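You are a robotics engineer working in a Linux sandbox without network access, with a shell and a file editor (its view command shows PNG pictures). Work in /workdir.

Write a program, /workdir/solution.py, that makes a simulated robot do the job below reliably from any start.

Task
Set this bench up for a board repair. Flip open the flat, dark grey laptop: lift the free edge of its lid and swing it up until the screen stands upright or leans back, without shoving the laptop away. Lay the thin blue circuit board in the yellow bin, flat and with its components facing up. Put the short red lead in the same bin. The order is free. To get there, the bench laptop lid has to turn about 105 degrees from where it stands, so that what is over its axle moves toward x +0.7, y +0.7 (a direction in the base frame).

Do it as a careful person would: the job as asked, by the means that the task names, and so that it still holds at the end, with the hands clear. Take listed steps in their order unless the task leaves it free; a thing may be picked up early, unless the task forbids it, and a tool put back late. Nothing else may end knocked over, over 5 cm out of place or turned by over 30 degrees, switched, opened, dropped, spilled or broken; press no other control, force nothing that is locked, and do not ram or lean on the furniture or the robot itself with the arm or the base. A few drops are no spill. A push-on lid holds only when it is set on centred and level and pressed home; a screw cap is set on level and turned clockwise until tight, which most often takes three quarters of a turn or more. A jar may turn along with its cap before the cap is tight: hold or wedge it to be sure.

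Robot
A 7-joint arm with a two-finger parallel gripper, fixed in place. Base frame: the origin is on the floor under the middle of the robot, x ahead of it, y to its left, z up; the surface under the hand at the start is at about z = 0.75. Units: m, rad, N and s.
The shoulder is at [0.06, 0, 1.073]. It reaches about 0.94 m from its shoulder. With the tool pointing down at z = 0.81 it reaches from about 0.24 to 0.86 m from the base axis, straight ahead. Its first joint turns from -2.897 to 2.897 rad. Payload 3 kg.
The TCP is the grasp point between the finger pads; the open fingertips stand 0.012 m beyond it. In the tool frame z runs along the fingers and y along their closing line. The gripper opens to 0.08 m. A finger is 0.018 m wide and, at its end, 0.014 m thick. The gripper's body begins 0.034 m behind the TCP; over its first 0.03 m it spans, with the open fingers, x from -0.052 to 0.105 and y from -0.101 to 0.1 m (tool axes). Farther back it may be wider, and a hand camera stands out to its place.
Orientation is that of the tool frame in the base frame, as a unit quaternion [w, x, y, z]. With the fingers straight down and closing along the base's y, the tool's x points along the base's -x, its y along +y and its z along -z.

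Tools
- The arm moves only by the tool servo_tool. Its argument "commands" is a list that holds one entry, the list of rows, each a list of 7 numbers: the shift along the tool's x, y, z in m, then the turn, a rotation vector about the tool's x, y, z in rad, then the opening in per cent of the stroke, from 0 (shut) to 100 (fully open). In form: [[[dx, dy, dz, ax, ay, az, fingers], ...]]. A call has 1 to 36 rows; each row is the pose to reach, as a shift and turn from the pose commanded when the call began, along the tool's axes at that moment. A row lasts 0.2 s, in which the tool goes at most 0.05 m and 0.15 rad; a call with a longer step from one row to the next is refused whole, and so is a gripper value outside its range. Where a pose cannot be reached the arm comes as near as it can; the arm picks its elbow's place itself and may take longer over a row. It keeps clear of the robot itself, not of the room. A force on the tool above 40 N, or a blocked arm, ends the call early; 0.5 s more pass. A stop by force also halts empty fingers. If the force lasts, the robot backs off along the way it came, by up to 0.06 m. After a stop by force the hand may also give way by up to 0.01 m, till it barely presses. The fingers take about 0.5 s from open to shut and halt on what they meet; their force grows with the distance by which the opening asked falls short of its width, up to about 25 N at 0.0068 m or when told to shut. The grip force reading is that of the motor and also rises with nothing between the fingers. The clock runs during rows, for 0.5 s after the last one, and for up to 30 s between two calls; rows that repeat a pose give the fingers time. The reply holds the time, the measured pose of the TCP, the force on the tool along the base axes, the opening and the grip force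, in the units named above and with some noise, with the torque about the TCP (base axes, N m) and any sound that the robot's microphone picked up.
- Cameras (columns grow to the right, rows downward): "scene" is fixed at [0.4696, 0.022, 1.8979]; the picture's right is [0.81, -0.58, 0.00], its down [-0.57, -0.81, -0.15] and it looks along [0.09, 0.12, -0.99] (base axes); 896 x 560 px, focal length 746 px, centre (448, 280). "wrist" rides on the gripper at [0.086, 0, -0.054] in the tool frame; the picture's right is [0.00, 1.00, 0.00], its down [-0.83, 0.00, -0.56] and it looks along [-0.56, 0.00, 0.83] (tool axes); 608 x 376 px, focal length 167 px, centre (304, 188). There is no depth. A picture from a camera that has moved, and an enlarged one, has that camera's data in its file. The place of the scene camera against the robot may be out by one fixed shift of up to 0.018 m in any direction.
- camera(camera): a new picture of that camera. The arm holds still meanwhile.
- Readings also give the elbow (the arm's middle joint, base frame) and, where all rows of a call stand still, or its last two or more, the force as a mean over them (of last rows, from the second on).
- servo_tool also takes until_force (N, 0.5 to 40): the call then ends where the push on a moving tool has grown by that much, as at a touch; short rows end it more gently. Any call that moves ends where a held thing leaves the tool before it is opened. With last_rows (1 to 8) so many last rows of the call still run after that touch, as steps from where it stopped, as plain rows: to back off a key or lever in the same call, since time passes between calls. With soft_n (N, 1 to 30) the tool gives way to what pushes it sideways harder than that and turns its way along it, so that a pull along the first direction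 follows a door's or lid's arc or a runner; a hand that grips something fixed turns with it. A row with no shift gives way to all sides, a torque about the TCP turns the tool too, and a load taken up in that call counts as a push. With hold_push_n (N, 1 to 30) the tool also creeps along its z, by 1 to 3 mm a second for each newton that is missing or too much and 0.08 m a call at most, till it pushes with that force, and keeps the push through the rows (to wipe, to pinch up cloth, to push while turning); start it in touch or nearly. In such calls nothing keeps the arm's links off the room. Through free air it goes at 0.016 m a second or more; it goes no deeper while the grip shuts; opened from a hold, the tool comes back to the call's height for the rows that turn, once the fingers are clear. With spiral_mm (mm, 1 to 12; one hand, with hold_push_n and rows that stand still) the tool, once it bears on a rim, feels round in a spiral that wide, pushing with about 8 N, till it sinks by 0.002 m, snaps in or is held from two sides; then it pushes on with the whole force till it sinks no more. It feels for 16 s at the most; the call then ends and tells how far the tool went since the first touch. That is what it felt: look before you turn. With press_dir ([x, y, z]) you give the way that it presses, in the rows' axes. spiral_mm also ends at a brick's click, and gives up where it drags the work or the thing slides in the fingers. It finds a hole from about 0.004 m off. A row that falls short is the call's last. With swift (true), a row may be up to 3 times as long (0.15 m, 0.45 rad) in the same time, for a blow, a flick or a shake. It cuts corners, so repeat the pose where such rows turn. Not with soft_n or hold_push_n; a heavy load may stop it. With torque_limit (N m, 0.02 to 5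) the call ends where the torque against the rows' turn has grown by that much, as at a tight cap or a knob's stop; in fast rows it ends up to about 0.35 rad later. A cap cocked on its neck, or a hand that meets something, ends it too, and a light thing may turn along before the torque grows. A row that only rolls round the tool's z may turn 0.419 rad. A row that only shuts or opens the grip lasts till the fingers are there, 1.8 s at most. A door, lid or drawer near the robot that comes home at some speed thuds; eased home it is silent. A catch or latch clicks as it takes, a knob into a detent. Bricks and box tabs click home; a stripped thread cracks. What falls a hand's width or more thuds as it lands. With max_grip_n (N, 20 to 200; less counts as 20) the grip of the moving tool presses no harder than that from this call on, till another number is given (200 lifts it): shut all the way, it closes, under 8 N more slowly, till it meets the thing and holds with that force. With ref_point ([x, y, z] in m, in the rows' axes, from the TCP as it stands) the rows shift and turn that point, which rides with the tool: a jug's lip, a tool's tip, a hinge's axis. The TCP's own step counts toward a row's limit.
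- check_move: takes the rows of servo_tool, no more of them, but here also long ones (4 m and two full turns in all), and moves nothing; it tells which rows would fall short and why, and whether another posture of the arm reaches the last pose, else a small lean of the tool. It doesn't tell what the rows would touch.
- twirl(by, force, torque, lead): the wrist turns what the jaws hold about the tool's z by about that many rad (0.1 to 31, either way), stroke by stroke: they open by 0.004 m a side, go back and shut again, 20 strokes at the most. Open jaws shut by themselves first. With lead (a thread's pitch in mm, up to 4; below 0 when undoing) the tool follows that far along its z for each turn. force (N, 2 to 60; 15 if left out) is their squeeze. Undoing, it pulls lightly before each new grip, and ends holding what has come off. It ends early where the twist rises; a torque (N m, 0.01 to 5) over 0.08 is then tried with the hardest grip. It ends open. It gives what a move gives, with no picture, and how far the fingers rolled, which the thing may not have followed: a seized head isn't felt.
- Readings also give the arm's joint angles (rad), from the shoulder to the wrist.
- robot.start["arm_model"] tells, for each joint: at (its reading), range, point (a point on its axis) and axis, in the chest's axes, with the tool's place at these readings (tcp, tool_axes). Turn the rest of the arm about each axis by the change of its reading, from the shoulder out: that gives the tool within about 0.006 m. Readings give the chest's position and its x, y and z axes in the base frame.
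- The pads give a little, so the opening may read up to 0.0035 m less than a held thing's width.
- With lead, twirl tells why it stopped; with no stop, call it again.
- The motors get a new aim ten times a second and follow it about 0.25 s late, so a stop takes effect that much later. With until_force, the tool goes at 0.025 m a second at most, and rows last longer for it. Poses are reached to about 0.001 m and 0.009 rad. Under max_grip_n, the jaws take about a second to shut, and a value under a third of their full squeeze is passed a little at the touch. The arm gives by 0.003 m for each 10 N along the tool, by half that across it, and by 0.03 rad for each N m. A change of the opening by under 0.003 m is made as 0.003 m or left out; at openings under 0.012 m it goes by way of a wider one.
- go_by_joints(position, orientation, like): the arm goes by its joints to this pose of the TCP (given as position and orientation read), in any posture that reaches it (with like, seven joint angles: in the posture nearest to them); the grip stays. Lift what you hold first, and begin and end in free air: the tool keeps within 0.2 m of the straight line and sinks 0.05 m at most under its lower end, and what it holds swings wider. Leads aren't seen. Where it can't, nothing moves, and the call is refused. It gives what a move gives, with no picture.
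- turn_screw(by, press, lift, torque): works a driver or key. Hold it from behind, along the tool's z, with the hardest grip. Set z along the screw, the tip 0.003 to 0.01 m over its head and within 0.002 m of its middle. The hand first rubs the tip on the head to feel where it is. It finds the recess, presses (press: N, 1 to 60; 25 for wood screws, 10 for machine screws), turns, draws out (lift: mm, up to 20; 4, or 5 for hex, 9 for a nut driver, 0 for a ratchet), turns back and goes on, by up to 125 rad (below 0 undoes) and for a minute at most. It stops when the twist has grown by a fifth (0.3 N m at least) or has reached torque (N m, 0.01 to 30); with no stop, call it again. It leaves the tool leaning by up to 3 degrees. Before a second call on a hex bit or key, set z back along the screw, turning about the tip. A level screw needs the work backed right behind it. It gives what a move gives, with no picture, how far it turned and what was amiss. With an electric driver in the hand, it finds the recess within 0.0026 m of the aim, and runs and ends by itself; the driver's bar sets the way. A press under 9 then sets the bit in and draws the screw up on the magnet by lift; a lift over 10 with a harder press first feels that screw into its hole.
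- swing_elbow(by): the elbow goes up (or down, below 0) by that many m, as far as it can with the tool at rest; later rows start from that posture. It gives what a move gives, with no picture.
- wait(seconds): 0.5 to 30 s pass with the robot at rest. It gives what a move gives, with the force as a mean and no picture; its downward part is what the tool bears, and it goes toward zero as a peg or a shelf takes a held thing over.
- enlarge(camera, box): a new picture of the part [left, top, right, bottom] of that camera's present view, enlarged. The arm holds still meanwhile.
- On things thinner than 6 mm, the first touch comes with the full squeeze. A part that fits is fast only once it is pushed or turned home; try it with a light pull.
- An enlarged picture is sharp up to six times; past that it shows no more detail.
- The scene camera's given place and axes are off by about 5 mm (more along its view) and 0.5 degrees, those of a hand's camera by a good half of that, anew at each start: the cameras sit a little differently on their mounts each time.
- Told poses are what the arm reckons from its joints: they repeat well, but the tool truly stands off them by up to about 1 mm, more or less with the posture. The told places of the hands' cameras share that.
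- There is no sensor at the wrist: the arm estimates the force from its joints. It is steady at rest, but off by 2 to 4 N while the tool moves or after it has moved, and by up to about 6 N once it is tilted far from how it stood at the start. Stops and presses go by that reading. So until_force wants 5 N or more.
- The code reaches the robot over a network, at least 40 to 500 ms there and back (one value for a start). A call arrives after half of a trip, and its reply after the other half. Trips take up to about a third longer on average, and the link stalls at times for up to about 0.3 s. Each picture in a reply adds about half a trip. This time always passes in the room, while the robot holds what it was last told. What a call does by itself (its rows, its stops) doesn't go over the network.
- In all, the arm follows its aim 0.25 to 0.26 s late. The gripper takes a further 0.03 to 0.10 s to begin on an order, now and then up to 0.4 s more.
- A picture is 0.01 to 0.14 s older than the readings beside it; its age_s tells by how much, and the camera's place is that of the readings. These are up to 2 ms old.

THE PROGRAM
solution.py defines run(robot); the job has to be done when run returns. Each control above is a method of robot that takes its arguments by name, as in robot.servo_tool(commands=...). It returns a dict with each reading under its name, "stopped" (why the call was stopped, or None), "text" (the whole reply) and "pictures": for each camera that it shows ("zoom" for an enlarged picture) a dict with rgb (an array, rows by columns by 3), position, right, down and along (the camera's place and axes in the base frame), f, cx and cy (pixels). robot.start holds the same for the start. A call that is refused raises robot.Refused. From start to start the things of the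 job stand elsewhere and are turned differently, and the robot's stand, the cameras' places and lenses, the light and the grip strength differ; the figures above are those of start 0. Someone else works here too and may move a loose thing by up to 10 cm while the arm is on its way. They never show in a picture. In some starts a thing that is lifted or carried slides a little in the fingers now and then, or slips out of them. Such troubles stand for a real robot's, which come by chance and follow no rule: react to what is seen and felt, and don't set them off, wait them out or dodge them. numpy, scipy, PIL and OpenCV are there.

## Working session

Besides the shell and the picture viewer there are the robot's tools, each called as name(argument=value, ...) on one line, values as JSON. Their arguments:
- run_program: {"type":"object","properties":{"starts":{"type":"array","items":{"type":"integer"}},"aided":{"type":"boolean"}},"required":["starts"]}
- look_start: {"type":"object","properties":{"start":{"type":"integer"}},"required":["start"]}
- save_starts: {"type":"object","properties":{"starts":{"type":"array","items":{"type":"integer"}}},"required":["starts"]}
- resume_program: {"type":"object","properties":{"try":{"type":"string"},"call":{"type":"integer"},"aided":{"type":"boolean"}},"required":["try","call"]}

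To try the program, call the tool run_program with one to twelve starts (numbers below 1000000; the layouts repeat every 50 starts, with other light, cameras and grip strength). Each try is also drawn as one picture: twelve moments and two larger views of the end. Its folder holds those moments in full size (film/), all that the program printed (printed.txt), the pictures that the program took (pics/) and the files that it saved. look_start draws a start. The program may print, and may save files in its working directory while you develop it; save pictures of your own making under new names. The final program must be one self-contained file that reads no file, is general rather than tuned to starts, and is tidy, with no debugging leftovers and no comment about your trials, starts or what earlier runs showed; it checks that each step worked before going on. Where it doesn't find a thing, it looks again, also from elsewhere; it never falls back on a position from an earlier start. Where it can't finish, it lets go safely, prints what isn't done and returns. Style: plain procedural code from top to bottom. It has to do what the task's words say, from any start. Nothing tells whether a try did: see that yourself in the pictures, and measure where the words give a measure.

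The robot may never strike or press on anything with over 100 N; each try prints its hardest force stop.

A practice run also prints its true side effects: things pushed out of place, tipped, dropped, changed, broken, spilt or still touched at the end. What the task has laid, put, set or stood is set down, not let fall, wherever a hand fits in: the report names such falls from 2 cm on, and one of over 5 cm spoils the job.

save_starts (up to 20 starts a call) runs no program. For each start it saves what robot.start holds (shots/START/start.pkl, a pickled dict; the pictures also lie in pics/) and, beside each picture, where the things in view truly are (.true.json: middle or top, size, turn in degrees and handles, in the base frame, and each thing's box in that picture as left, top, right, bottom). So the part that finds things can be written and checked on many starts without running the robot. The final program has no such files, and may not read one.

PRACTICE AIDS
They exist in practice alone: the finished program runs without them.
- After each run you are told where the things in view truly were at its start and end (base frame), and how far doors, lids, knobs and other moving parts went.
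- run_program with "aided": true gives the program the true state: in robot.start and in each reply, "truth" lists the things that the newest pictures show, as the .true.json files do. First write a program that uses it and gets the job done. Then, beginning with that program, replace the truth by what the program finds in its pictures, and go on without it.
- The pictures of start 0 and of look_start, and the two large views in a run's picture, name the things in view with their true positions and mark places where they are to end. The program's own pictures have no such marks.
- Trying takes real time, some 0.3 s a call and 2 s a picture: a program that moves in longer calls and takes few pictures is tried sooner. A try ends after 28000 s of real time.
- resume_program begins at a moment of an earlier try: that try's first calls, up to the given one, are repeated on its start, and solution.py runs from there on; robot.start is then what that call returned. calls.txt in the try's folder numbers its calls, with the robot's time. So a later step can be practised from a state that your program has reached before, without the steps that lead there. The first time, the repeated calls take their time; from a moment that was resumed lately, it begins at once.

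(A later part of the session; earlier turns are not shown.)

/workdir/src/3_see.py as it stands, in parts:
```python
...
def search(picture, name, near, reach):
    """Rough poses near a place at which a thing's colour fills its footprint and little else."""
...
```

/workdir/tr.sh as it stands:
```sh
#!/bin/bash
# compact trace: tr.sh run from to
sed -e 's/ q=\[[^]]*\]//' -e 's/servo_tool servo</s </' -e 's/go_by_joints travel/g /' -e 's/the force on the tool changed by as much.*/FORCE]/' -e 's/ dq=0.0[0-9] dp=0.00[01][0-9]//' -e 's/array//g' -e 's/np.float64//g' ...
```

```bash
cd /workdir; ./tr.sh 014_start11 5 40; for s in 6 4 9 10 12; do echo == $s; grep -E "check_hold|settle bin|SETBACK|REFUSED|False|fit_laptop" runs/014_start$s/trace.txt | sed -e 's/array//g' -e 's/np.float64//g'| cut -c1-200; done
```

```text
5 camera look<look_at<find<stow
   # locate bin True err 0.3 1.0 0.3 share 0.94 z=0.22 (1.0s)
   # locate board True err -0.8 1.7 -1.1 share 0.79 z=0.22 (0.3s)
   # plan_grasp board {'place': ([ 0.6353, -0.0523,  0.7642]), 'opening': (0.022), 'fit': True} [ 0.0418 -0.0558 -0.9976] (0.0s)
6 s <set_grip<hover_over<stow t=10.9 p=[0.6076, -0.043, 0.97] F=[1.0, 0.6, -0.1] op=0.0221
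7 g <hover_over<stow t=13.5 p=[0.6352, -0.0522, 0.8344] F=[0.1, 0.3, 0.6] op=0.0221
8 camera look<hover_over<stow
   # locate board True err -0.1 1.1 -0.6 share 0.80 z=0.08 (0.2s)
9 s <move<hover_over<stow t=15.0 p=[0.6355, -0.0527, 0.7843] F=[-0.2, -0.3, -0.2] op=0.0221
10 camera look<hover_over<stow
   # settle board err -0.0 1.2 -0.6 share 0.80 gap 1.4
11 s <move<pick_up<stow t=16.5 p=[0.6355, -0.0528, 0.7692] F=[-0.3, 1.2, -0.5] op=0.0221
12 s <feel<pick_up<stow t=18.9 p=[0.636, -0.0521, 0.7651] F=[0.4, -0.1, 1.9] op=0.0218 [stopped: stopped in row 9: FORCE]
13 s <move<pick_up<stow t=19.7 p=[0.6359, -0.0521, 0.7652] F=[0.8, 0.0, 0.8] op=0.0221
14 s <set_grip<pick_up<stow t=21.1 p=[0.636, -0.0521, 0.7653] F=[0.8, 0.8, 0.7] op=0.0072
15 s <move<pick_up<stow t=22.7 p=[0.6345, -0.0523, 0.8341] F=[-0.3, 0.3, -0.8] op=0.0 [stopped: stopped in row 6: the held thing left the tool; the commanded pose is now the measured one]
   # SETBACK stopped in row 6: the held thing left the tool; the commanded pose is now the measured one
16 s <back_off<back_off t=23.4 p=[0.6341, -0.0523, 0.8396] F=[0.3, 0.8, -1.3] op=0.0
17 s <set_grip<let_go<stow t=25.0 p=[0.6342, -0.0523, 0.8396] F=[0.2, 0.6, -1.4] op=0.0799
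18 g <look_at<find<stow t=27.5 p=[0.6259, -0.0609, 0.9701] F=[0.2, 0.6, -1.4] op=0.0799
19 camera look<look_at<find<stow
   # locate bin True err 1.4 2.9 2.2 share 0.92 z=0.22 (1.0s)
   # locate board True err -1.0 2.0 -1.2 share 0.77 z=0.22 (0.3s)
   # plan_grasp board {'place': ([ 0.6362, -0.0706,  0.7642]), 'opening': (0.022), 'fit': True} [ 0.0418 -0.0558 -0.9976] (0.0s)
20 s <set_grip<hover_over<stow t=30.4 p=[0.6258, -0.0611, 0.9699] F=[0.2, 0.6, -1.5] op=0.0228
21 g <hover_over<stow t=33.0 p=[0.6366, -0.0706, 0.8343] F=[0.4, 0.7, 0.7] op=0.0228
22 camera look<hover_over<stow
   # locate board True err 0.2 1.2 0.0 share 0.77 z=0.08 (0.2s)
   # plan_grasp board {'place': ([ 0.637 , -0.0693,  0.7642]), 'opening': (0.022), 'fit': True} [ 0.043  -0.055  -0.9976] (0.0s)
23 s <move<travel<hover_over t=34.1 p=[0.6372, -0.0697, 0.8345] F=[0.9, -0.4, -0.8] op=0.0228
24 camera look<hover_over<stow
   # locate board True err -0.0 1.3 -0.1 share 0.76 z=0.08 (0.2s)
25 s <move<hover_over<stow t=35.6 p=[0.6372, -0.0689, 0.7839] F=[0.2, 0.5, -1.3] op=0.0228
26 camera look<hover_over<stow
   # settle board err -0.2 1.3 0.1 share 0.77 gap 0.4
27 s <move<pick_up<stow t=37.1 p=[0.6371, -0.0691, 0.7687] F=[-0.9, -0.1, 0.8] op=0.0228
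28 s <feel<pick_up<stow t=39.6 p=[0.6374, -0.0686, 0.765] F=[0.6, -0.3, 0.7] op=0.0226 [stopped: stopped in row 9: FORCE]
29 s <move<pick_up<stow t=40.4 p=[0.637, -0.0691, 0.7654] F=[0.0, 0.7, -1.9] op=0.0228
30 s <set_grip<pick_up<stow t=41.7 p=[0.637, -0.0691, 0.7653] F=[0.0, 0.7, -1.4] op=0.0072
31 s <move<pick_up<stow t=43.5 p=[0.6363, -0.0702, 0.8337] F=[-0.7, -0.4, -0.9] op=0.0072
32 camera look<pick_up<stow
   # check_hold ok True fit (([-0.0017, -0.0046]), (0.6363636363636364)) load centre [-0.0319 -0.028   0.0112] true [-0.0308 -0.0298  0.0064] tilt 0 (0.1s)
   # plan_set_down [-0.028  -0.0325  0.0367] [ 0.     -0.2756 -0.9613] (1.9s)
33 g <lay_in_bin<stow t=46.9 p=[0.7617, -0.0239, 0.8672] F=[-0.4, -0.2, -2.6] op=0.0072
34 camera look<lay_in_bin<stow
   # check_hold ok True fit (([-0.0018,  0.0262]), (0.6528925619834711)) load centre [-0.0319 -0.028   0.0112] true [-0.0299 -0.03    0.0073] tilt 14 (0.0s)
   # settle bin err 0.7 -0.1 -0.2 share 0.28 gap 5.2
   # plan_set_down [-0.028  -0.0325  0.0367] [ 0.     -0.2756 -0.9613] (1.8s)
35 s <move<travel<lay_in_bin t=49.6 p=[0.7554, -0.0221, 0.8699] F=[0.7, 0.0, -1.4] op=0.0072
36 s <move<lay_in_bin<stow t=52.8 p=[0.8706, 0.1295, 0.8021] F=[0.3, -0.7, 0.4] op=0.0072
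37 s <lay_in_bin<stow t=54.1 p=[0.87, 0.1296, 0.7878] F=[0.0, 0.4, 0.1] op=0.0072
38 s <set_grip<let_go<lay_in_bin t=55.5 p=[0.8703, 0.1294, 0.7866] F=[0.3, 0.2, 0.0] op=0.0173
39 s <move<lay_in_bin<stow t=57.0 p=[0.8704, 0.1294, 0.8593] F=[-0.7, 0.7, -1.7] op=0.0173
40 s <move<lay_in_bin<stow t=59.7 p=[0.7556, -0.0216, 0.8702] F=[-0.1, -0.7, -0.8] op=0.0173
== 6
   # plan_grasp board {'place': ([0.6146, 0.1749, 0.7655]), 'opening': (0.022), 'fit': np.False_} [ 0.1471  0.213  -0.9659] (0.0s)
   # check_hold ok False fit None load centre [0.0338 0.028  0.0062] true [0.0339 0.0282 0.0042] tilt 4 (0.0s)
   # check_hold ok True fit (([-0.0005, -0.0049]), (0.7355371900826446)) load centre [-0.0319 -0.028   0.0112] true [-0.0314 -0.0289  0.0064] tilt 0 (0.0s)
   # check_hold ok True fit (([-0.0011,  0.0495]), (0.7603305785123967)) load centre [-0.0319 -0.028   0.0112] true [-0.0317 -0.0293  0.0098] tilt 15 (0.0s)
   # settle bin err 0.8 0.3 0.2 share 0.30 gap 6.9
   # plan_grasp lead {'place': ([0.8709, 0.1448, 0.7637]), 'opening': (0.03432271137174545), 'fit': False} [ 0.1862 -0.1262 -0.9744] (0.6s)
   # check_hold ok False fit None load centre [ 0.0468 -0.      0.0197] true [ 0.0514 -0.0005  0.0174] tilt 4 (0.0s)
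   # check_hold ok True fit (([0.0032, 0.0655]), (0.7634854771784232)) load centre [-0.0404  0.      0.0048] true [-0.0396 -0.0003  0.0043] tilt 0 (0.1s)
   # check_hold ok True fit (([0.0021, 0.1086]), (0.7676348547717843)) load centre [-0.0404  0.      0.0048] true [-0.0399 -0.0003  0.0074] tilt 13 (0.1s)
   # settle bin err 0.4 -0.0 -0.2 share 0.37 gap 2.7
   # fit_laptop True err 0.7 0.1 -0.2 lid -2.9/-0.0 shares [(-3, 0.9), (64, 0.74), (43, 0.72), (59, 0.62)] at [0.4401 0.3672 0.75   0.7817] (0.7s)
   # fit_laptop True err 1.3 -1.3 -0.4 lid 9.3/9.7 shares [(9, 0.98), (9, 0.98), (29, 0.68), (42, 0.63)] at [0.4406 0.3667 0.75   0.7793] (0.5s)
   # fit_laptop True err 1.5 -0.6 0.1 lid 105.5/105.4 shares [(105, 0.94), (97, 0.85), (112, 0.85), (45, 0.68)] at [0.4396 0.3668 0.75   0.7806] (0.5s)
   # fit_laptop True err 1.8 -0.3 0.1 lid 105.6/105.4 shares [(106, 0.94), (106, 0.94), (111, 0.85), (45, 0.7)] at [0.4396 0.3673 0.75   0.7806] (0.5s)
== 4
   # check_hold ok True fit (([-0.0025,  0.0082]), (0.743801652892562)) load centre [-0.0319 -0.028   0.0112] true [-0.031  -0.029   0.0075] tilt 0 (0.0s)
   # check_hold ok True fit (([-0.0024, -0.0033]), (0.7520661157024794)) load centre [-0.0319 -0.028   0.0112] true [-0.0316 -0.0288  0.007 ] tilt 12 (0.0s)
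   # settle bin err 0.3 -1.3 0.0 share 0.28 gap 4.4
   # plan_grasp lead {'place': ([0.5484, 0.668 , 0.7637]), 'opening': (0.024), 'fit': False} [ 0.1966  0.1093 -0.9744] (0.0s)
   # check_hold ok False fit None load centre [-0.002  -0.      0.0085] true [-0.0028 -0.0005  0.0085] tilt 0 (0.0s)
   # check_hold ok True fit (([-0.0006, -0.0017]), (0.7178423236514523)) load centre [-0.0404 -0.      0.0048] true [-0.0398  0.0006  0.0058] tilt 0 (0.1s)
   # check_hold ok True fit (([-0.0008,  0.0258]), (0.7136929460580913)) load centre [-0.0404 -0.      0.0048] true [-0.0392  0.0002  0.0067] tilt 12 (0.1s)
   # settle bin err -0.4 -0.2 -0.4 share 0.30 gap 4.1
   # fit_laptop False err -0.5 -5.7 -0.2 lid 0.0/-0.0 shares [(-1, 0.8), (43, 0.74), (63, 0.74), (58, 0.61)] at [0.0597 0.6195 0.75   1.5675] (0.6s)
   # fit_laptop False err 0.6 -3.2 -0.1 lid 0.0/-0.0 shares [(-1, 0.8), (41, 0.74), (63, 0.74), (72, 0.63)] at [0.0572 0.6206 0.75   1.5684] (0.6s)
   # fit_laptop True err -0.5 -1.3 -0.1 lid -0.6/-0.0 shares [(-1, 0.98), (42, 0.66), (35, 0.74), (18, 0.73)] at [0.0553 0.6195 0.75   1.5692] (0.6s)
   # fit_laptop True err 0.5 -1.8 -0.6 lid 8.8/9.4 shares [(9, 0.99), (41, 0.63), (63, 0.6), (58, 0.47)] at [0.0558 0.6205 0.75   1.5611] (0.6s)
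   # fit_laptop True err 1.2 -1.1 -0.2 lid 105.4/105.1 shares [(105, 0.96), (114, 0.85), (45, 0.68), (77, 0.69)] at [0.0551 0.6202 0.75   1.5674] (0.6s)
   # fit_laptop True err 1.2 -1.3 -0.2 lid 105.5/105.1 shares [(106, 0.94), (106, 0.94), (114, 0.86), (45, 0.67)] at [0.0553 0.6202 0.75   1.5674] (0.6s)
== 9
   # plan_grasp board {'place': ([0.4625, 0.1249, 0.7642]), 'opening': (0.022), 'fit': np.False_} [-0.0574 -0.0397 -0.9976] (0.0s)
   # check_hold ok False fit None load centre [0.03   0.028  0.0155] true [0.0275 0.0287 0.0108] tilt 0 (0.0s)
   # check_hold ok True fit (([-0.0014,  0.0195]), (0.743801652892562)) load centre [-0.0319 -0.028   0.0112] true [-0.0317 -0.0286  0.0073] tilt 0 (0.0s)
   # check_hold ok True fit (([-0.0019,  0.0079]), (0.743801652892562)) load centre [-0.0319 -0.028   0.0112] true [-0.0316 -0.0286  0.0085] tilt 12 (0.0s)
   # settle bin err 0.4 -3.2 -0.1 share 0.29 gap 5.5
   # plan_grasp lead {'place': ([0.5419, 0.1791, 0.7646]), 'opening': (0.024), 'fit': False} [-0.2187  0.3238 -0.9205] (0.5s)
   # plan_grasp lead {'place': ([0.5426, 0.1811, 0.7646]), 'opening': (0.024), 'fit': False} [-0.2195  0.3232 -0.9205] (0.6s)
   # check_hold ok False fit None load centre [-0.0423 -0.      0.0283] true [-0.0411 -0.0007  0.0277] tilt 0 (0.0s)
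   # check_hold ok True fit (([0.0027, 0.0641]), (0.7095435684647303)) load centre [-0.0404  0.      0.0048] true [-0.0404 -0.0007  0.0049] tilt 0 (0.1s)
   # check_hold ok True fit (([0.0026, 0.0649]), (0.7676348547717843)) load centre [-0.0404  0.      0.0048] true [-0.0403  0.0001  0.0048] tilt 10 (0.1s)
   # settle bin err 0.4 -2.0 -0.1 share 0.34 gap 2.6
   # fit_laptop True err -0.8 0.4 -0.1 lid -0.1/-0.0 shares [(0, 0.95), (19, 0.7), (31, 0.65), (40, 0.62)] at [0.2728 0.4614 0.75   0.7828] (0.6s)
   # fit_laptop True err -1.2 0.4 -0.2 lid 9.3/9.5 shares [(9, 0.94), (41, 0.63), (95, 0.54), (103, 0.49)] at [0.272  0.4617 0.75   0.7749] (0.6s)
   # fit_laptop True err -0.6 1.5 -0.3 lid 104.8/104.4 shares [(96, 0.85), (105, 0.9), (115, 0.82), (48, 0.64)] at [0.2722 0.4624 0.75   0.7798] (0.6s)
   # fit_laptop True err -0.7 1.2 -0.3 lid 104.8/104.4 shares [(96, 0.87), (105, 0.91), (115, 0.82), (48, 0.66)] at [0.2723 0.462  0.75   0.7806] (0.5s)
== 10
   # check_hold ok True fit (([-0.0021,  0.0081]), (0.7107438016528925)) load centre [-0.0319 -0.028   0.0112] true [-0.031  -0.0284  0.008 ] tilt 0 (0.0s)
   # check_hold ok True fit (([-0.0021, -0.0057]), (0.7520661157024794)) load centre [-0.0319 -0.028   0.0112] true [-0.0308 -0.029   0.0074] tilt 12 (0.0s)
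   # settle bin err 1.7 0.6 -0.3 share 0.29 gap 1.9
   # check_hold ok True fit (([0.0014, 0.0145]), (0.7053941908713693)) load centre [-0.0404  0.      0.0048] true [-0.04   -0.0005  0.0053] tilt 0 (0.1s)
   # check_hold ok True fit (([0.0007, 0.0148]), (0.7053941908713693)) load centre [-0.0404  0.      0.0048] true [-0.0396 -0.0002  0.0047] tilt 10 (0.1s)
   # settle bin err 1.2 0.9 0.0 share 0.32 gap 0.4
   # fit_laptop True err 0.9 0.4 -0.1 lid -0.5/-0.0 shares [(0, 0.99), (43, 0.64), (90, 0.52), (95, 0.52)] at [0.3541 0.4106 0.75   0.7829] (0.5s)
   # fit_laptop True err 1.6 -0.1 -0.1 lid 9.5/9.8 shares [(10, 0.98), (44, 0.64), (94, 0.51), (90, 0.47)] at [0.3539 0.4108 0.75   0.784 ] (0.5s)
   # fit_laptop True err 1.3 -0.9 0.3 lid 105.5/105.5 shares [(106, 0.96), (93, 0.91), (106, 0.96), (-5, 0.74)] at [0.3537 0.4106 0.75   0.7828] (0.5s)
   # fit_laptop True err 1.9 -0.4 0.3 lid 105.4/105.5 shares [(105, 0.96), (95, 0.83), (114, 0.87), (45, 0.66)] at [0.3538 0.4113 0.75   0.7828] (0.6s)
== 12
   # plan_grasp board {'place': ([0.7462, 0.1568, 0.7642]), 'opening': (0.022), 'fit': np.False_} [ 0.0551 -0.0428 -0.9976] (0.0s)
   # check_hold ok False fit None load centre [0.03   0.028  0.0155] true [0.0301 0.0287 0.0115] tilt 0 (0.0s)
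   # check_hold ok True fit (([-0.0015,  0.0229]), (0.7107438016528925)) load centre [-0.0319 -0.028   0.0112] true [-0.0325 -0.03    0.0071] tilt 0 (0.0s)
   # check_hold ok True fit (([-0.0018, -0.0014]), (0.768595041322314)) load centre [-0.0319 -0.028   0.0112] true [-0.0314 -0.0284  0.0076] tilt 12 (0.0s)
   # settle bin err 1.1 0.2 0.1 share 0.29 gap 2.8
   # check_hold ok True fit (([0.0036, 0.061 ]), (0.7759336099585062)) load centre [-0.0404 -0.      0.0048] true [-0.0415 -0.0009  0.0049] tilt 0 (0.1s)
   # check_hold ok True fit (([0.0025, 0.0639]), (0.7676348547717843)) load centre [-0.0404 -0.      0.0048] true [-0.0398  0.0002  0.0043] tilt 10 (0.1s)
   # settle bin err 0.2 2.2 -0.0 share 0.33 gap 1.8
   # fit_laptop True err -2.2 -1.5 -0.1 lid -1.3/-0.0 shares [(-1, 0.85), (41, 0.75), (33, 0.71), (91, 0.65)] at [0.3382 0.3941 0.75   0.7836] (0.5s)
   # fit_laptop True err -2.1 -1.6 -0.0 lid 8.4/9.5 shares [(8, 0.98), (41, 0.63), (8, 0.98), (31, 0.65)] at [0.3377 0.3947 0.75   0.7781] (0.6s)
   # fit_laptop True err -2.2 0.1 0.1 lid 106.5/105.5 shares [(95, 0.92), (95, 0.92), (106, 0.93), (114, 0.84)] at [0.3339 0.3954 0.75   0.7727] (0.6s)
   # fit_laptop True err -1.7 0.0 0.1 lid 106.3/105.5 shares [(94, 0.9), (106, 0.91), (114, 0.78), (48, 0.67)] at [0.3343 0.3957 0.75   0.7733] (0.6s)
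```

run_program(starts=[13,14,16,17,18,19,50,52,53], aided=true)

```text
start 13: the program ran to its end; ended at 141 s after 83 calls; force stops 0; side effects: none; picture: runs/015_start13/film.png
truly, at the start (base frame, m): bench laptop lid middle [0.354, 0.523, 0.774], turned to -0.0 degrees (shut 0.0, open 125.0); motor driver board middle [0.538, 0.162, 0.756], turned 88.0 degrees; yellow parts bin 901 top [0.672, 0.431, 0.754], turned -37.0 degrees; red spliced lead middle [0.66, 0.097, 0.755], turned 25.0 degrees
truly, at the end (base frame, m): bench laptop lid middle [0.458, 0.627, 0.882], turned to 105.5 degrees (shut 0.0, open 125.0); motor driver board middle [0.68, 0.429, 0.76], turned 142.0 degrees; yellow parts bin 901 top [0.672, 0.431, 0.754], turned -37.0 degrees; red spliced lead middle [0.627, 0.377, 0.759], turned -34.0 degrees; bench laptop middle [0.353, 0.523, 0.759], turned -45.0 degrees; yellow parts bin middle [0.672, 0.431, 0.81], turned -37.0 degrees
truly, parts that move: bench laptop lid turns from 0 (shut) to 125 (open) degrees: -0 at the start, -0 to 105.5 on the way, 105.5 at the end
The bench is set up.

start 14: the program ran to its end; ended at 151 s after 81 calls; force stops 0; side effects: none; picture: runs/015_start14/film.png
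truly, at the start (base frame, m): bench laptop lid middle [0.409, 0.397, 0.774], turned to -0.0 degrees (shut 0.0, open 125.0); motor driver board middle [0.631, 0.114, 0.756], turned 116.0 degrees; yellow parts bin 901 top [0.727, 0.305, 0.754], turned -37.0 degrees; red spliced lead middle [0.803, -0.144, 0.755], turned 96.0 degrees; bench laptop middle [0.409, 0.397, 0.759], turned -45.0 degrees
truly, at the end (base frame, m): bench laptop lid middle [0.512, 0.501, 0.883], turned to 105.1 degrees (shut 0.0, open 125.0); motor driver board middle [0.733, 0.302, 0.76], turned 143.0 degrees; yellow parts bin 901 top [0.727, 0.305, 0.754], turned -37.0 degrees; red spliced lead middle [0.685, 0.248, 0.759], turned 142.0 degrees; bench laptop middle [0.408, 0.397, 0.759], turned -45.0 degrees; yellow parts bin middle [0.727, 0.305, 0.81], turned -37.0 degrees
truly, parts that move: bench laptop lid turns from 0 (shut) to 125 (open) degrees: -0 at the start, -0 to 105.1 on the way, 105.1 at the end
The bench is set up.

start 16: the program ran to its end; ended at 261 s after 153 calls; force stops 0; side effects: none; picture: runs/015_start16/film.png
truly, at the start (base frame, m): bench laptop lid middle [0.481, 0.396, 0.774], turned to -0.0 degrees (shut 0.0, open 125.0); motor driver board middle [0.66, 0.062, 0.756], turned -152.0 degrees; yellow parts bin 901 top [0.799, 0.304, 0.754], turned -37.0 degrees; red spliced lead middle [0.863, 0.132, 0.755], turned -88.0 degrees; bench laptop middle [0.481, 0.396, 0.759], turned -45.0 degrees
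truly, at the end (base frame, m): bench laptop lid middle [0.584, 0.499, 0.883], turned to 104.9 degrees (shut 0.0, open 125.0); motor driver board middle [0.807, 0.301, 0.76], turned 143.0 degrees; yellow parts bin 901 top [0.799, 0.304, 0.754], turned -37.0 degrees; red spliced lead middle [0.761, 0.247, 0.759], turned -37.0 degrees; bench laptop middle [0.481, 0.396, 0.759], turned -45.0 degrees; yellow parts bin middle [0.799, 0.304, 0.81], turned -37.0 degrees
truly, parts that move: bench laptop lid turns from 0 (shut) to 125 (open) degrees: -0 at the start, -0 to 104.9 on the way, 104.9 at the end
Setback: stopped in row 6: the held thing left the tool; the commanded pose is now the measured one
The bench is set up.

start 17: the program ran to its end; ended at 191 s after 112 calls; force stops 0; side effects: none; picture: runs/015_start17/film.png
truly, at the start (base frame, m): bench laptop lid middle [0.345, 0.532, 0.774], turned to -0.0 degrees (shut 0.0, open 125.0); motor driver board middle [0.546, 0.182, 0.756], turned -73.0 degrees; yellow parts bin 901 top [0.663, 0.44, 0.754], turned -37.0 degrees; red spliced lead middle [0.669, 0.147, 0.755], turned -108.0 degrees
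truly, at the end (base frame, m): bench laptop lid middle [0.448, 0.635, 0.883], turned to 104.7 degrees (shut 0.0, open 125.0); motor driver board middle [0.67, 0.437, 0.76], turned 143.0 degrees; yellow parts bin 901 top [0.663, 0.44, 0.754], turned -37.0 degrees; red spliced lead middle [0.625, 0.384, 0.759], turned -37.0 degrees; bench laptop middle [0.345, 0.532, 0.759], turned -45.0 degrees; yellow parts bin middle [0.663, 0.44, 0.81], turned -37.0 degrees
truly, parts that move: bench laptop lid turns from 0 (shut) to 125 (open) degrees: -0 at the start, -0 to 104.7 on the way, 104.7 at the end
Setback: the board is not where it was seen
The bench is set up.

start 18: the program ran to its end; ended at 168 s after 80 calls; force stops 0; side effects: none; picture: runs/015_start18/film.png
truly, at the start (base frame, m): bench laptop lid middle [0.371, 0.356, 0.774], turned to -0.0 degrees (shut 0.0, open 125.0); motor driver board middle [0.525, 0.148, 0.756], turned 80.0 degrees; yellow parts bin 901 top [0.689, 0.264, 0.754], turned -37.0 degrees; red spliced lead middle [0.833, -0.18, 0.755], turned 141.0 degrees
truly, at the end (base frame, m): bench laptop lid middle [0.472, 0.459, 0.883], turned to 104.8 degrees (shut 0.0, open 125.0); motor driver board middle [0.693, 0.263, 0.76], turned 143.0 degrees; yellow parts bin 901 top [0.689, 0.264, 0.754], turned -37.0 degrees; red spliced lead middle [0.644, 0.211, 0.759], turned 143.0 degrees; bench laptop middle [0.368, 0.357, 0.759], turned -46.0 degrees; yellow parts bin middle [0.689, 0.264, 0.81], turned -37.0 degrees
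truly, parts that move: bench laptop lid turns from 0 (shut) to 125 (open) degrees: -0 at the start, -0 to 104.8 on the way, 104.8 at the end
The bench is set up.

start 19: the program ran to its end; ended at 222 s after 119 calls; force stops 0; side effects: none; picture: runs/015_start19/film.png
truly, at the start (base frame, m): bench laptop lid middle [0.62, 0.11, 0.774], turned to -0.0 degrees (shut 0.0, open 125.0); motor driver board middle [0.576, -0.252, 0.756], turned -133.0 degrees; yellow parts bin 901 top [0.78, -0.18, 0.754], turned -82.0 degrees; red spliced lead middle [0.662, -0.563, 0.755], turned -68.0 degrees
truly, at the end (base frame, m): bench laptop lid middle [0.766, 0.11, 0.883], turned to 105.0 degrees (shut 0.0, open 125.0); motor driver board middle [0.783, -0.187, 0.76], turned 98.0 degrees; yellow parts bin 901 top [0.78, -0.18, 0.754], turned -82.0 degrees; red spliced lead middle [0.713, -0.186, 0.759], turned -81.0 degrees; bench laptop middle [0.62, 0.11, 0.759], turned -90.0 degrees; yellow parts bin middle [0.78, -0.18, 0.81], turned -82.0 degrees
truly, parts that move: bench laptop lid turns from 0 (shut) to 125 (open) degrees: -0 at the start, -0 to 105 on the way, 105 at the end
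The bench is set up.

start 50: the program ran to its end; ended at 170 s after 100 calls; force stops 0; side effects: none; picture: runs/015_start50/film.png
truly, at the start (base frame, m): bench laptop lid middle [0.362, 0.373, 0.774], turned to -0.0 degrees (shut 0.0, open 125.0); motor driver board middle [0.498, 0.096, 0.756], turned 65.0 degrees; yellow parts bin 901 top [0.68, 0.281, 0.754], turned -37.0 degrees; red spliced lead middle [0.938, -0.014, 0.755], turned -139.0 degrees
truly, at the end (base frame, m): bench laptop lid middle [0.465, 0.477, 0.883], turned to 105.1 degrees (shut 0.0, open 125.0); motor driver board middle [0.685, 0.279, 0.76], turned 143.0 degrees; yellow parts bin 901 top [0.68, 0.281, 0.754], turned -37.0 degrees; red spliced lead middle [0.638, 0.229, 0.759], turned 143.0 degrees; bench laptop middle [0.362, 0.373, 0.759], turned -45.0 degrees; yellow parts bin middle [0.68, 0.281, 0.81], turned -37.0 degrees
truly, parts that move: bench laptop lid turns from 0 (shut) to 125 (open) degrees: -0 at the start, -0 to 105.1 on the way, 105.1 at the end
The bench is set up.

start 52: the program ran to its end; ended at 198 s after 116 calls; force stops 0; side effects: none; picture: runs/015_start52/film.png
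truly, at the start (base frame, m): bench laptop lid middle [0.624, 0.04, 0.774], turned to -0.0 degrees (shut 0.0, open 125.0); motor driver board middle [0.45, -0.375, 0.756], turned -6.0 degrees; yellow parts bin 901 top [0.784, -0.25, 0.754], turned -82.0 degrees; red spliced lead middle [0.75, -0.522, 0.755], turned -107.0 degrees
truly, at the end (base frame, m): bench laptop lid middle [0.769, 0.043, 0.883], turned to 103.9 degrees (shut 0.0, open 125.0); motor driver board middle [0.776, -0.254, 0.76], turned 98.0 degrees; yellow parts bin 901 top [0.784, -0.25, 0.754], turned -82.0 degrees; red spliced lead middle [0.715, -0.257, 0.759], turned -82.0 degrees; bench laptop middle [0.624, 0.043, 0.759], turned -90.0 degrees; yellow parts bin middle [0.784, -0.25, 0.81], turned -82.0 degrees
truly, parts that move: bench laptop lid turns from 0 (shut) to 125 (open) degrees: -0 at the start, -0 to 103.9 on the way, 103.9 at the end
Setback: the held thing left the tool; the commanded pose is now the measured one
The bench is set up.

start 53: the program ran to its end; ended at 177 s after 108 calls; force stops 0; side effects: none; picture: runs/015_start53/film.png
truly, at the start (base frame, m): bench laptop lid middle [0.402, 0.458, 0.774], turned to -0.0 degrees (shut 0.0, open 125.0); motor driver board middle [0.604, 0.066, 0.756], turned 122.0 degrees; yellow parts bin 901 top [0.72, 0.366, 0.754], turned -37.0 degrees; red spliced lead middle [0.918, 0.259, 0.755], turned 22.0 degrees; bench laptop middle [0.402, 0.458, 0.759], turned -45.0 degrees
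truly, at the end (base frame, m): bench laptop lid middle [0.505, 0.561, 0.883], turned to 105.1 degrees (shut 0.0, open 125.0); motor driver board middle [0.726, 0.363, 0.76], turned 143.0 degrees; yellow parts bin 901 top [0.72, 0.366, 0.754], turned -37.0 degrees; red spliced lead middle [0.678, 0.306, 0.759], turned 143.0 degrees; bench laptop middle [0.401, 0.458, 0.759], turned -45.0 degrees; yellow parts bin middle [0.72, 0.366, 0.81], turned -37.0 degrees
truly, parts that move: bench laptop lid turns from 0 (shut) to 125 (open) degrees: -0 at the start, -0 to 105.1 on the way, 105.1 at the end
Setback: the lead is not where it was seen
The bench is set up.
```

```bash
cd /workdir; cat > st.py <<'E'
import re,sys,glob,collections,numpy as np
D=collections.defaultdict(list)
for pat in sys.argv[1:]:
  for f in sorted(glob.glob(f'runs/{pat}*/trace.txt')):
    run=f.split('/')[1]; n=0
    for l in open(f):
        w=l.split()
        if w[0].isdigit(): n=int(w[0]); continue
        m=re.search(r'# (locate|settle) (\w+) (True|False)? ?(?:err (\S+) (\S+) (\S+))?.*share (\S+)',l)
        if m:
            e=[abs(float(x)) for x in m.groups()[3:6]] if m[4] else [0,0,0]
            z=re.search(r'z=(\S+)',l); z=('hi' if float(z[1])>0.15 else 'lo') if z else ''
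            D[(m[1],m[2],m[3] or '',z)].append((float(m[7]),*e,f'{run}:{n}'))
        m=re.search(r'# fit_laptop (\w+) (?:err (\S+) (\S+) (\S+))?.*? lid (\S+)/(\S+) shares (\[.*?\]) at',l)
        if m and m[6]!='nan':
            t=float(m[6]); S=eval(m[7]); good=max([s for a,s in S if abs(a-t)<4],default=0); bad=max([s for a,s in S if abs(a-t)>=4],default=0)
            D[('lid','shut' if t<2 else 'crack' if t<20 else 'open',m[1],'')].append((good,abs(float(m[5])-t),bad-good,max(abs(float(m[2])),abs(float(m[3]))),f'{run}:{n}'))
        if 'SETBACK' in l or 'REFUSED' in l: print(run,n,l.strip()[:150])
for k,v in sorted(D.items()):
    print(k,len(v),'low',[(x[0],x[-1]) for x in sorted(v)[:2]],'hi',max(v)[0],'| worst',[(round(x[i],2),x[-1]) for i in (1,2,3) for x in [max(v,key=lambda x:x[i])]])
E
python3 st.py 012 014 015; ./tr.sh 015_start16 5 100 | grep -v "^[0-9]* camera" | cut -c1-170
```

```text
012_start11 19 # SETBACK stopped in row 9: the held thing left the tool; the commanded pose is now the measured one
014_start11 15 # SETBACK stopped in row 6: the held thing left the tool; the commanded pose is now the measured one
015_start16 38 # SETBACK stopped in row 6: the held thing left the tool; the commanded pose is now the measured one
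015_start17 12 # SETBACK the board is not where it was seen
015_start52 17 # SETBACK the held thing left the tool; the commanded pose is now the measured one
015_start53 36 # SETBACK the lead is not where it was seen
('lid', 'crack', 'True', '') 18 low [(0.91, '015_start13:69'), (0.92, '015_start17:98')] hi 0.99 | worst [(1.4, '015_start18:66'), (-0.09, '015_start17:98'), (2.4, '015_start13:69')]
('lid', 'open', 'True', '') 36 low [(0, '015_start13:77'), (0.88, '015_start52:110')] hi 0.98 | worst [(5.1, '015_start13:77'), (0.9, '015_start13:77'), (2.6, '015_start13:77')]
('lid', 'shut', 'False', '') 4 low [(0.8, '015_start13:57'), (0.8, '014_start4:77')] hi 0.8 | worst [(0.0, '014_start4:77'), (-0.04, '015_start13:57'), (5.7, '014_start4:77')]
('lid', 'shut', 'True', '') 18 low [(0, '015_start50:76'), (0, '015_start52:92')] hi 1.0 | worst [(6.7, '015_start52:92'), (0.94, '015_start52:92'), (3.0, '015_start18:56')]
('locate', 'bin', 'False', 'hi') 6 low [(0.59, '015_start52:5'), (0.66, '015_start53:5')] hi 0.76 | worst [(0, '012_start8:23'), (0, '012_start8:23'), (0, '012_start8:23')]
('locate', 'bin', 'True', 'hi') 151 low [(0.82, '015_start16:5'), (0.87, '012_start8:94')] hi 0.99 | worst [(6.9, '015_start14:1'), (5.2, '015_start13:1'), (2.8, '012_start11:46')]
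('locate', 'board', 'False', 'hi') 6 low [(0.32, '015_start13:5'), (0.42, '015_start17:5')] hi 0.78 | worst [(0, '015_start13:3'), (0, '015_start13:3'), (0, '015_start13:3')]
('locate', 'board', 'True', 'hi') 81 low [(0.74, '014_start4:3'), (0.76, '015_start53:3')] hi 0.99 | worst [(3.6, '014_start9:3'), (2.1, '012_start8:3'), (2.5, '014_start12:3')]
('locate', 'board', 'True', 'lo') 36 low [(0.75, '015_start13:10'), (0.76, '014_start11:24')] hi 0.91 | worst [(1.8, '015_start17:21'), (2.0, '015_start16:31'), (0.8, '012_start8:8')]
('locate', 'laptop', 'True', 'hi') 20 low [(0.94, '015_start17:3'), (0.94, '015_start52:3')] hi 0.99 | worst [(3.2, '014_start12:3'), (6.8, '015_start18:3'), (0.4, '012_start8:3')]
('locate', 'lead', 'False', 'hi') 1 low [(0.59, '015_start53:3')] hi 0.59 | worst [(0, '015_start53:3'), (0, '015_start53:3'), (0, '015_start53:3')]
('locate', 'lead', 'True', 'hi') 83 low [(0.84, '015_start14:3'), (0.87, '015_start18:3')] hi 0.99 | worst [(7.2, '015_start18:3'), (3.6, '012_start8:3'), (1.0, '015_start53:82')]
('locate', 'lead', 'True', 'lo') 34 low [(0.75, '014_start9:57'), (0.75, '015_start53:34')] hi 0.89 | worst [(2.3, '015_start50:54'), (1.9, '014_start11:49'), (1.1, '015_start53:43')]
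('settle', 'bin', '', '') 36 low [(0.28, '014_start4:20'), (0.28, '015_start52:34')] hi 0.37 | worst [(2.4, '015_start50:64'), (3.2, '014_start9:40'), (0.6, '015_start17:76')]
('settle', 'board', '', '') 30 low [(0.13, '015_start17:12'), (0.73, '015_start52:10')] hi 0.95 | worst [(23.9, '015_start17:12'), (61.6, '015_start17:12'), (6.7, '015_start17:12')]
('settle', 'laptop', '', '') 18 low [(0.92, '014_start9:100'), (0.92, '014_start12:77')] hi 0.99 | worst [(2.1, '015_start13:61'), (2.5, '014_start10:59'), (0.3, '014_start11:93')]
('settle', 'lead', '', '') 30 low [(0.52, '012_start11:31'), (0.53, '014_start11:51')] hi 0.87 | worst [(6.3, '015_start53:36'), (2.2, '014_start11:51'), (1.4, '015_start53:45')]
   # locate bin True err 2.1 -2.1 -2.2 share 0.82 z=0.22 (1.0s)
   # locate board True err -0.1 -0.5 -0.6 share 0.80 z=0.22 (0.3s)
   # plan_grasp board {'place': ([0.7002, 0.0519, 0.7642]), 'opening': (0.022), 'fit': np.False_} [-0.0619 -0.0322 -0.9976] (0.0s)
6 s <set_grip<hover_over<stow t=12.0 p=[0.6169, 0.0202, 0.9704] F=[1.5, 1.8, 0.8] op=0.0225
7 g <hover_over<stow t=13.7 p=[0.7004, 0.0516, 0.8337] F=[0.3, 0.8, 0.7] op=0.0225
   # locate board True err 0.6 -0.5 -0.4 share 0.86 z=0.08 (0.2s)
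9 s <move<hover_over<stow t=15.5 p=[0.7002, 0.0518, 0.7843] F=[1.1, 1.3, 1.6] op=0.0225
   # settle board err 0.6 -0.4 -0.3 share 0.89 gap 0.9
11 s <move<pick_up<stow t=17.4 p=[0.7004, 0.0519, 0.7689] F=[1.4, 1.5, -0.6] op=0.0225
12 s <feel<pick_up<stow t=19.4 p=[0.7003, 0.0518, 0.7654] F=[-0.6, -0.5, 0.1] op=0.0225 [stopped: stopped in row 6: FORCE]
13 s <move<pick_up<stow t=20.3 p=[0.7003, 0.0518, 0.7654] F=[-0.7, -0.5, 0.1] op=0.0225
14 s <set_grip<pick_up<stow t=21.8 p=[0.7004, 0.0518, 0.7657] F=[-1.1, 0.1, 0.0] op=0.0073
15 s <move<pick_up<stow t=23.7 p=[0.6997, 0.0516, 0.8345] F=[1.0, 1.6, -0.9] op=0.0073
   # check_hold ok False fit None load centre [0.03   0.028  0.0155] true [0.0306 0.0279 0.0118] tilt 0 (0.0s)
17 g <lay_on_bench<stow t=25.7 p=[0.7007, 0.0593, 0.8338] F=[-0.1, 0.9, 0.1] op=0.007
18 s <move<lay_on_bench<stow t=27.4 p=[0.7007, 0.0595, 0.7693] F=[-1.2, 0.6, -0.2] op=0.007
19 s <feel<lay_on_bench<stow t=29.7 p=[0.7009, 0.0597, 0.7657] F=[-0.7, 1.6, 0.9] op=0.007 [stopped: stopped in row 7: FORCE]
20 s <set_grip<let_go<lay_on_bench t=31.0 p=[0.7009, 0.0597, 0.7657] F=[-0.6, 1.7, 0.3] op=0.022
21 s <move<lay_on_bench<stow t=32.5 p=[0.6992, 0.0596, 0.8339] F=[0.6, 0.5, 0.7] op=0.022
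22 s <set_grip<let_go<stow t=34.2 p=[0.7003, 0.0595, 0.834] F=[0.4, 0.8, 1.6] op=0.08
23 g <look_at<find<stow t=36.3 p=[0.6303, 0.0487, 0.97] F=[0.7, -0.2, 0.9] op=0.08
   # locate bin True err 2.1 2.4 0.4 share 0.98 z=0.22 (1.0s)
   # locate board True err 0.5 -0.7 -0.2 share 0.79 z=0.22 (0.3s)
   # plan_grasp board {'place': ([0.7008, 0.0601, 0.7642]), 'opening': (0.022), 'fit': True} [ 0.0692 -0.0087 -0.9976] (0.0s)
25 s <set_grip<hover_over<stow t=39.5 p=[0.6305, 0.0488, 0.9699] F=[0.6, -0.2, 0.7] op=0.0217
26 g <hover_over<stow t=43.4 p=[0.7011, 0.0602, 0.8343] F=[-0.2, 1.4, -0.3] op=0.0217
   # locate board True err 0.1 -1.6 0.0 share 0.90 z=0.08 (0.2s)
   # plan_grasp board {'place': ([0.7698, 0.0727, 0.7642]), 'opening': (0.036), 'fit': np.False_} [ 0.0025 -0.0697 -0.9976] (0.0s)
28 s <set_grip<hover_over<stow t=45.5 p=[0.701, 0.0601, 0.8345] F=[-0.4, 1.3, -0.1] op=0.0357
29 g <hover_over<stow t=46.5 p=[0.7015, 0.0598, 0.8653] F=[-0.2, 0.3, 0.6] op=0.0357
30 g <hover_over<stow t=49.4 p=[0.7699, 0.0727, 0.834] F=[0.2, -0.4, -0.5] op=0.0357
   # locate board True err 0.3 -2.0 -0.0 share 0.89 z=0.08 (0.2s)
32 s <move<hover_over<stow t=51.2 p=[0.7703, 0.0728, 0.7846] F=[-0.8, 1.1, -1.1] op=0.0357
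   # settle board err 0.3 -1.9 -0.1 share 0.91 gap 0.4
34 s <move<pick_up<stow t=53.0 p=[0.7704, 0.073, 0.7692] F=[0.0, -0.2, 0.1] op=0.0357
35 s <feel<pick_up<stow t=55.5 p=[0.7698, 0.0728, 0.7644] F=[0.4, 1.3, 1.2] op=0.0357 [stopped: stopped in row 9: FORCE]
36 s <move<pick_up<stow t=56.4 p=[0.7698, 0.0728, 0.7644] F=[0.4, 1.2, 1.0] op=0.0357
37 s <set_grip<pick_up<stow t=58.1 p=[0.7697, 0.0725, 0.7644] F=[0.0, 1.1, -0.1] op=0.0232
38 s <move<pick_up<stow t=59.7 p=[0.7697, 0.073, 0.8267] F=[0.5, 0.4, 1.1] op=0.0 [stopped: stopped in row 6: the held thing left the tool; the commanded pose is now the 
   # SETBACK stopped in row 6: the held thing left the tool; the commanded pose is now the measured one
39 s <back_off<back_off t=60.6 p=[0.7689, 0.0731, 0.8398] F=[0.2, -0.5, 0.9] op=0.0
40 s <set_grip<let_go<stow t=62.3 p=[0.7691, 0.073, 0.8401] F=[0.5, -0.5, 0.5] op=0.08
41 g <look_at<find<stow t=64.1 p=[0.727, 0.0306, 0.9706] F=[2.5, -0.1, 1.1] op=0.08
   # locate bin True err 2.3 1.5 -0.4 share 0.99 z=0.22 (0.9s)
   # locate board True err 0.0 -0.5 -0.8 share 0.78 z=0.22 (0.3s)
   # plan_grasp board {'place': ([0.7711, 0.0605, 0.7642]), 'opening': (0.036), 'fit': np.False_} [-0.0022 -0.0697 -0.9976] (0.0s)
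43 s <set_grip<hover_over<stow t=67.1 p=[0.7272, 0.0306, 0.9701] F=[2.3, -0.3, 1.2] op=0.0362
44 g <hover_over<stow t=68.9 p=[0.7718, 0.0603, 0.8342] F=[1.0, 0.8, -0.5] op=0.0362
   # locate board True err 0.2 -1.0 -0.1 share 0.89 z=0.08 (0.2s)
46 s <move<hover_over<stow t=70.7 p=[0.7711, 0.0605, 0.7843] F=[0.7, 0.1, 0.9] op=0.0362
   # settle board err -0.2 -1.2 -0.3 share 0.92 gap 1.2
48 s <move<pick_up<stow t=72.6 p=[0.7713, 0.0606, 0.7694] F=[1.9, 0.2, -0.3] op=0.0362
49 s <feel<pick_up<stow t=75.1 p=[0.771, 0.061, 0.7644] F=[0.5, 0.6, 0.7] op=0.036 [stopped: stopped in row 9: FORCE]
50 s <move<pick_up<stow t=76.0 p=[0.7711, 0.0602, 0.7647] F=[-0.7, 0.1, 0.1] op=0.0362
51 s <set_grip<pick_up<stow t=77.5 p=[0.7711, 0.0602, 0.7647] F=[-0.8, 0.3, -0.2] op=0.023
52 s <move<pick_up<stow t=79.4 p=[0.7702, 0.0604, 0.8341] F=[0.6, 0.2, -2.2] op=0.023
   # check_hold ok False fit None load centre [-0.0289  0.031   0.0114] true [-0.0282  0.0301  0.0059] tilt 0 (0.0s)
54 g <lay_on_bench<stow t=80.9 p=[0.7427, 0.0213, 0.8342] F=[-0.7, -0.2, 0.0] op=0.023
55 s <move<lay_on_bench<stow t=82.6 p=[0.7429, 0.0223, 0.7689] F=[0.3, -1.2, 0.4] op=0.023
56 s <feel<lay_on_bench<stow t=84.7 p=[0.7433, 0.0219, 0.7646] F=[0.8, 0.9, 2.5] op=0.023
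57 s <set_grip<let_go<lay_on_bench t=86.1 p=[0.7433, 0.0219, 0.7643] F=[1.2, 1.2, 2.6] op=0.036
58 s <move<lay_on_bench<stow t=87.6 p=[0.7425, 0.022, 0.8342] F=[-0.1, 0.4, -1.8] op=0.036
59 s <set_grip<let_go<stow t=89.1 p=[0.7427, 0.022, 0.8342] F=[0.0, 0.7, -1.2] op=0.08
60 g <look_at<find<stow t=90.9 p=[0.6705, 0.0083, 0.9704] F=[1.5, 0.6, 1.9] op=0.08
   # locate bin True err 2.3 -1.2 -1.4 share 0.93 z=0.22 (1.0s)
   # locate board True err 0.3 -0.5 -0.8 share 0.79 z=0.22 (0.3s)
   # plan_grasp board {'place': ([0.7419, 0.0226, 0.7642]), 'opening': (0.022), 'fit': True} [ 0.0697 -0.0021 -0.9976] (0.0s)
62 s <set_grip<hover_over<stow t=94.2 p=[0.6707, 0.0085, 0.9701] F=[0.9, 0.2, 1.0] op=0.0217
63 g <hover_over<stow t=98.2 p=[0.7418, 0.022, 0.8337] F=[0.9, 0.1, 0.3] op=0.0217
   # locate board True err 0.7 -0.9 -0.3 share 0.81 z=0.08 (0.2s)
65 s <move<hover_over<stow t=100.1 p=[0.7418, 0.0228, 0.7836] F=[2.1, -0.2, 0.6] op=0.0217
   # settle board err 0.6 -0.9 -0.3 share 0.82 gap 0.9
67 s <move<pick_up<stow t=102.0 p=[0.7419, 0.0224, 0.7695] F=[1.5, -0.3, -0.6] op=0.0217
68 s <feel<pick_up<stow t=104.3 p=[0.7424, 0.022, 0.7656] F=[-0.1, -0.6, 2.0] op=0.0217 [stopped: stopped in row 8: FORCE]
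69 s <move<pick_up<stow t=105.2 p=[0.7421, 0.0226, 0.7661] F=[-0.2, -0.9, 1.5] op=0.0217
70 s <set_grip<pick_up<stow t=106.7 p=[0.7419, 0.0229, 0.766] F=[-0.6, -0.1, 1.8] op=0.0073
71 s <move<pick_up<stow t=108.6 p=[0.7408, 0.0232, 0.8336] F=[0.6, -0.1, 0.3] op=0.0073
   # check_hold ok True fit (([-0.002 ,  0.0015]), (0.7024793388429752)) load centre [-0.0319 -0.028   0.0112] true [-0.0311 -0.0281  0.0072] tilt 0 (0.0s)
   # plan_set_down [-0.028  -0.0325  0.0367] [ 0.     -0.2756 -0.9613] (2.2s)
73 g <lay_in_bin<stow t=113.6 p=[0.6909, 0.1142, 0.8677] F=[1.1, 0.4, -0.9] op=0.007
   # check_hold ok True fit (([-0.0032,  0.0793]), (0.6776859504132231)) load centre [-0.0319 -0.028   0.0112] true [-0.0305 -0.0286  0.0107] tilt 16 (0.0s)
   # settle bin err 1.5 0.0 0.0 share 0.29 gap 2.7
   # plan_set_down [-0.028  -0.0325  0.0367] [ 0.     -0.2756 -0.9613] (2.2s)
75 s <move<travel<lay_in_bin t=117.1 p=[0.6943, 0.1121, 0.8738] F=[0.9, 1.6, -0.3] op=0.0067
76 s <move<lay_in_bin<stow t=120.6 p=[0.8094, 0.2633, 0.8019] F=[0.7, -0.7, -1.1] op=0.0067
77 s <lay_in_bin<stow t=122.1 p=[0.8095, 0.2633, 0.7904] F=[0.9, -1.0, 4.3] op=0.007
78 s <set_grip<let_go<lay_in_bin t=124.0 p=[0.8094, 0.2634, 0.7903] F=[0.5, -0.7, 0.3] op=0.017
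79 s <move<lay_in_bin<stow t=126.0 p=[0.8087, 0.2628, 0.8643] F=[1.1, 1.5, -0.2] op=0.017
80 s <move<lay_in_bin<stow t=128.1 p=[0.6943, 0.112, 0.8738] F=[0.7, 0.6, -0.1] op=0.017
81 s <set_grip<let_go<stow t=129.8 p=[0.6944, 0.1117, 0.8737] F=[0.9, 1.0, 0.3] op=0.08
82 g <look_at<find<stow t=132.8 p=[0.7575, 0.2633, 0.9703] F=[0.0, 0.9, -1.4] op=0.08
   # locate bin True err 1.4 1.5 -0.3 share 0.99 z=0.22 (1.0s)
   # locate board True err 1.3 -0.2 0.4 share 0.99 z=0.22 (0.3s)
84 g <look_at<find<stow t=136.5 p=[0.8193, 0.0913, 0.9708] F=[-0.5, -0.1, -0.9] op=0.08
   # locate bin True err 2.2 4.1 0.1 share 0.99 z=0.22 (1.0s)
   # locate lead True err -1.5 -0.9 -0.1 share 0.93 z=0.22 (0.4s)
   # plan_grasp lead {'place': ([0.8621, 0.1335, 0.7645]), 'opening': (0.028375665614882195), 'fit': False} [ 0.0659  0.3688 -0.9272] (0.2s)
86 s <set_grip<hover_over<stow t=140.6 p=[0.8189, 0.0903, 0.9699] F=[0.3, 0.1, 0.7] op=0.0283
87 g <hover_over<stow t=144.7 p=[0.8623, 0.1334, 0.8346] F=[0.3, 0.4, 0.6] op=0.0283
   # locate lead True err -0.7 -0.8 -0.2 share 0.87 z=0.08 (0.3s)
89 s <move<hover_over<stow t=146.6 p=[0.8619, 0.1333, 0.7849] F=[0.4, -0.4, 2.3] op=0.0283
   # settle lead err -0.7 -0.7 -0.2 share 0.80 gap 0.9
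91 s <move<pick_up<stow t=148.5 p=[0.8616, 0.1333, 0.7699] F=[-0.3, 0.9, 0.5] op=0.0283
92 s <feel<pick_up<stow t=151.2 p=[0.8626, 0.1329, 0.7647] F=[1.0, 0.3, 0.6] op=0.0283 [stopped: stopped in row 10: FORCE]
93 s <move<pick_up<stow t=152.1 p=[0.8621, 0.1342, 0.7648] F=[-1.1, 0.3, 1.0] op=0.028
94 s <set_grip<pick_up<stow t=153.6 p=[0.8623, 0.1338, 0.7647] F=[-1.3, 0.7, 0.4] op=0.0092
95 s <move<pick_up<stow t=155.5 p=[0.8613, 0.1341, 0.8334] F=[0.2, 0.7, -0.2] op=0.0092
   # check_hold ok False fit None load centre [-0.0036  0.      0.0088] true [-0.0036  0.0009  0.0065] tilt 3 (0.0s)
97 g <lay_on_bench<stow t=158.2 p=[0.7323, 0.0316, 0.8342] F=[0.9, 0.2, -0.3] op=0.0092
98 s <move<lay_on_bench<stow t=159.9 p=[0.7324, 0.0316, 0.7699] F=[0.3, -0.1, 2.6] op=0.0092
99 s <feel<lay_on_bench<stow t=162.0 p=[0.732, 0.0319, 0.7647] F=[-0.4, 1.6, 3.2] op=0.0092
100 s <set_grip<let_go<lay_on_bench t=163.3 p=[0.7319, 0.0317, 0.7647] F=[-1.0, 0.9, 3.0] op=0.028
```

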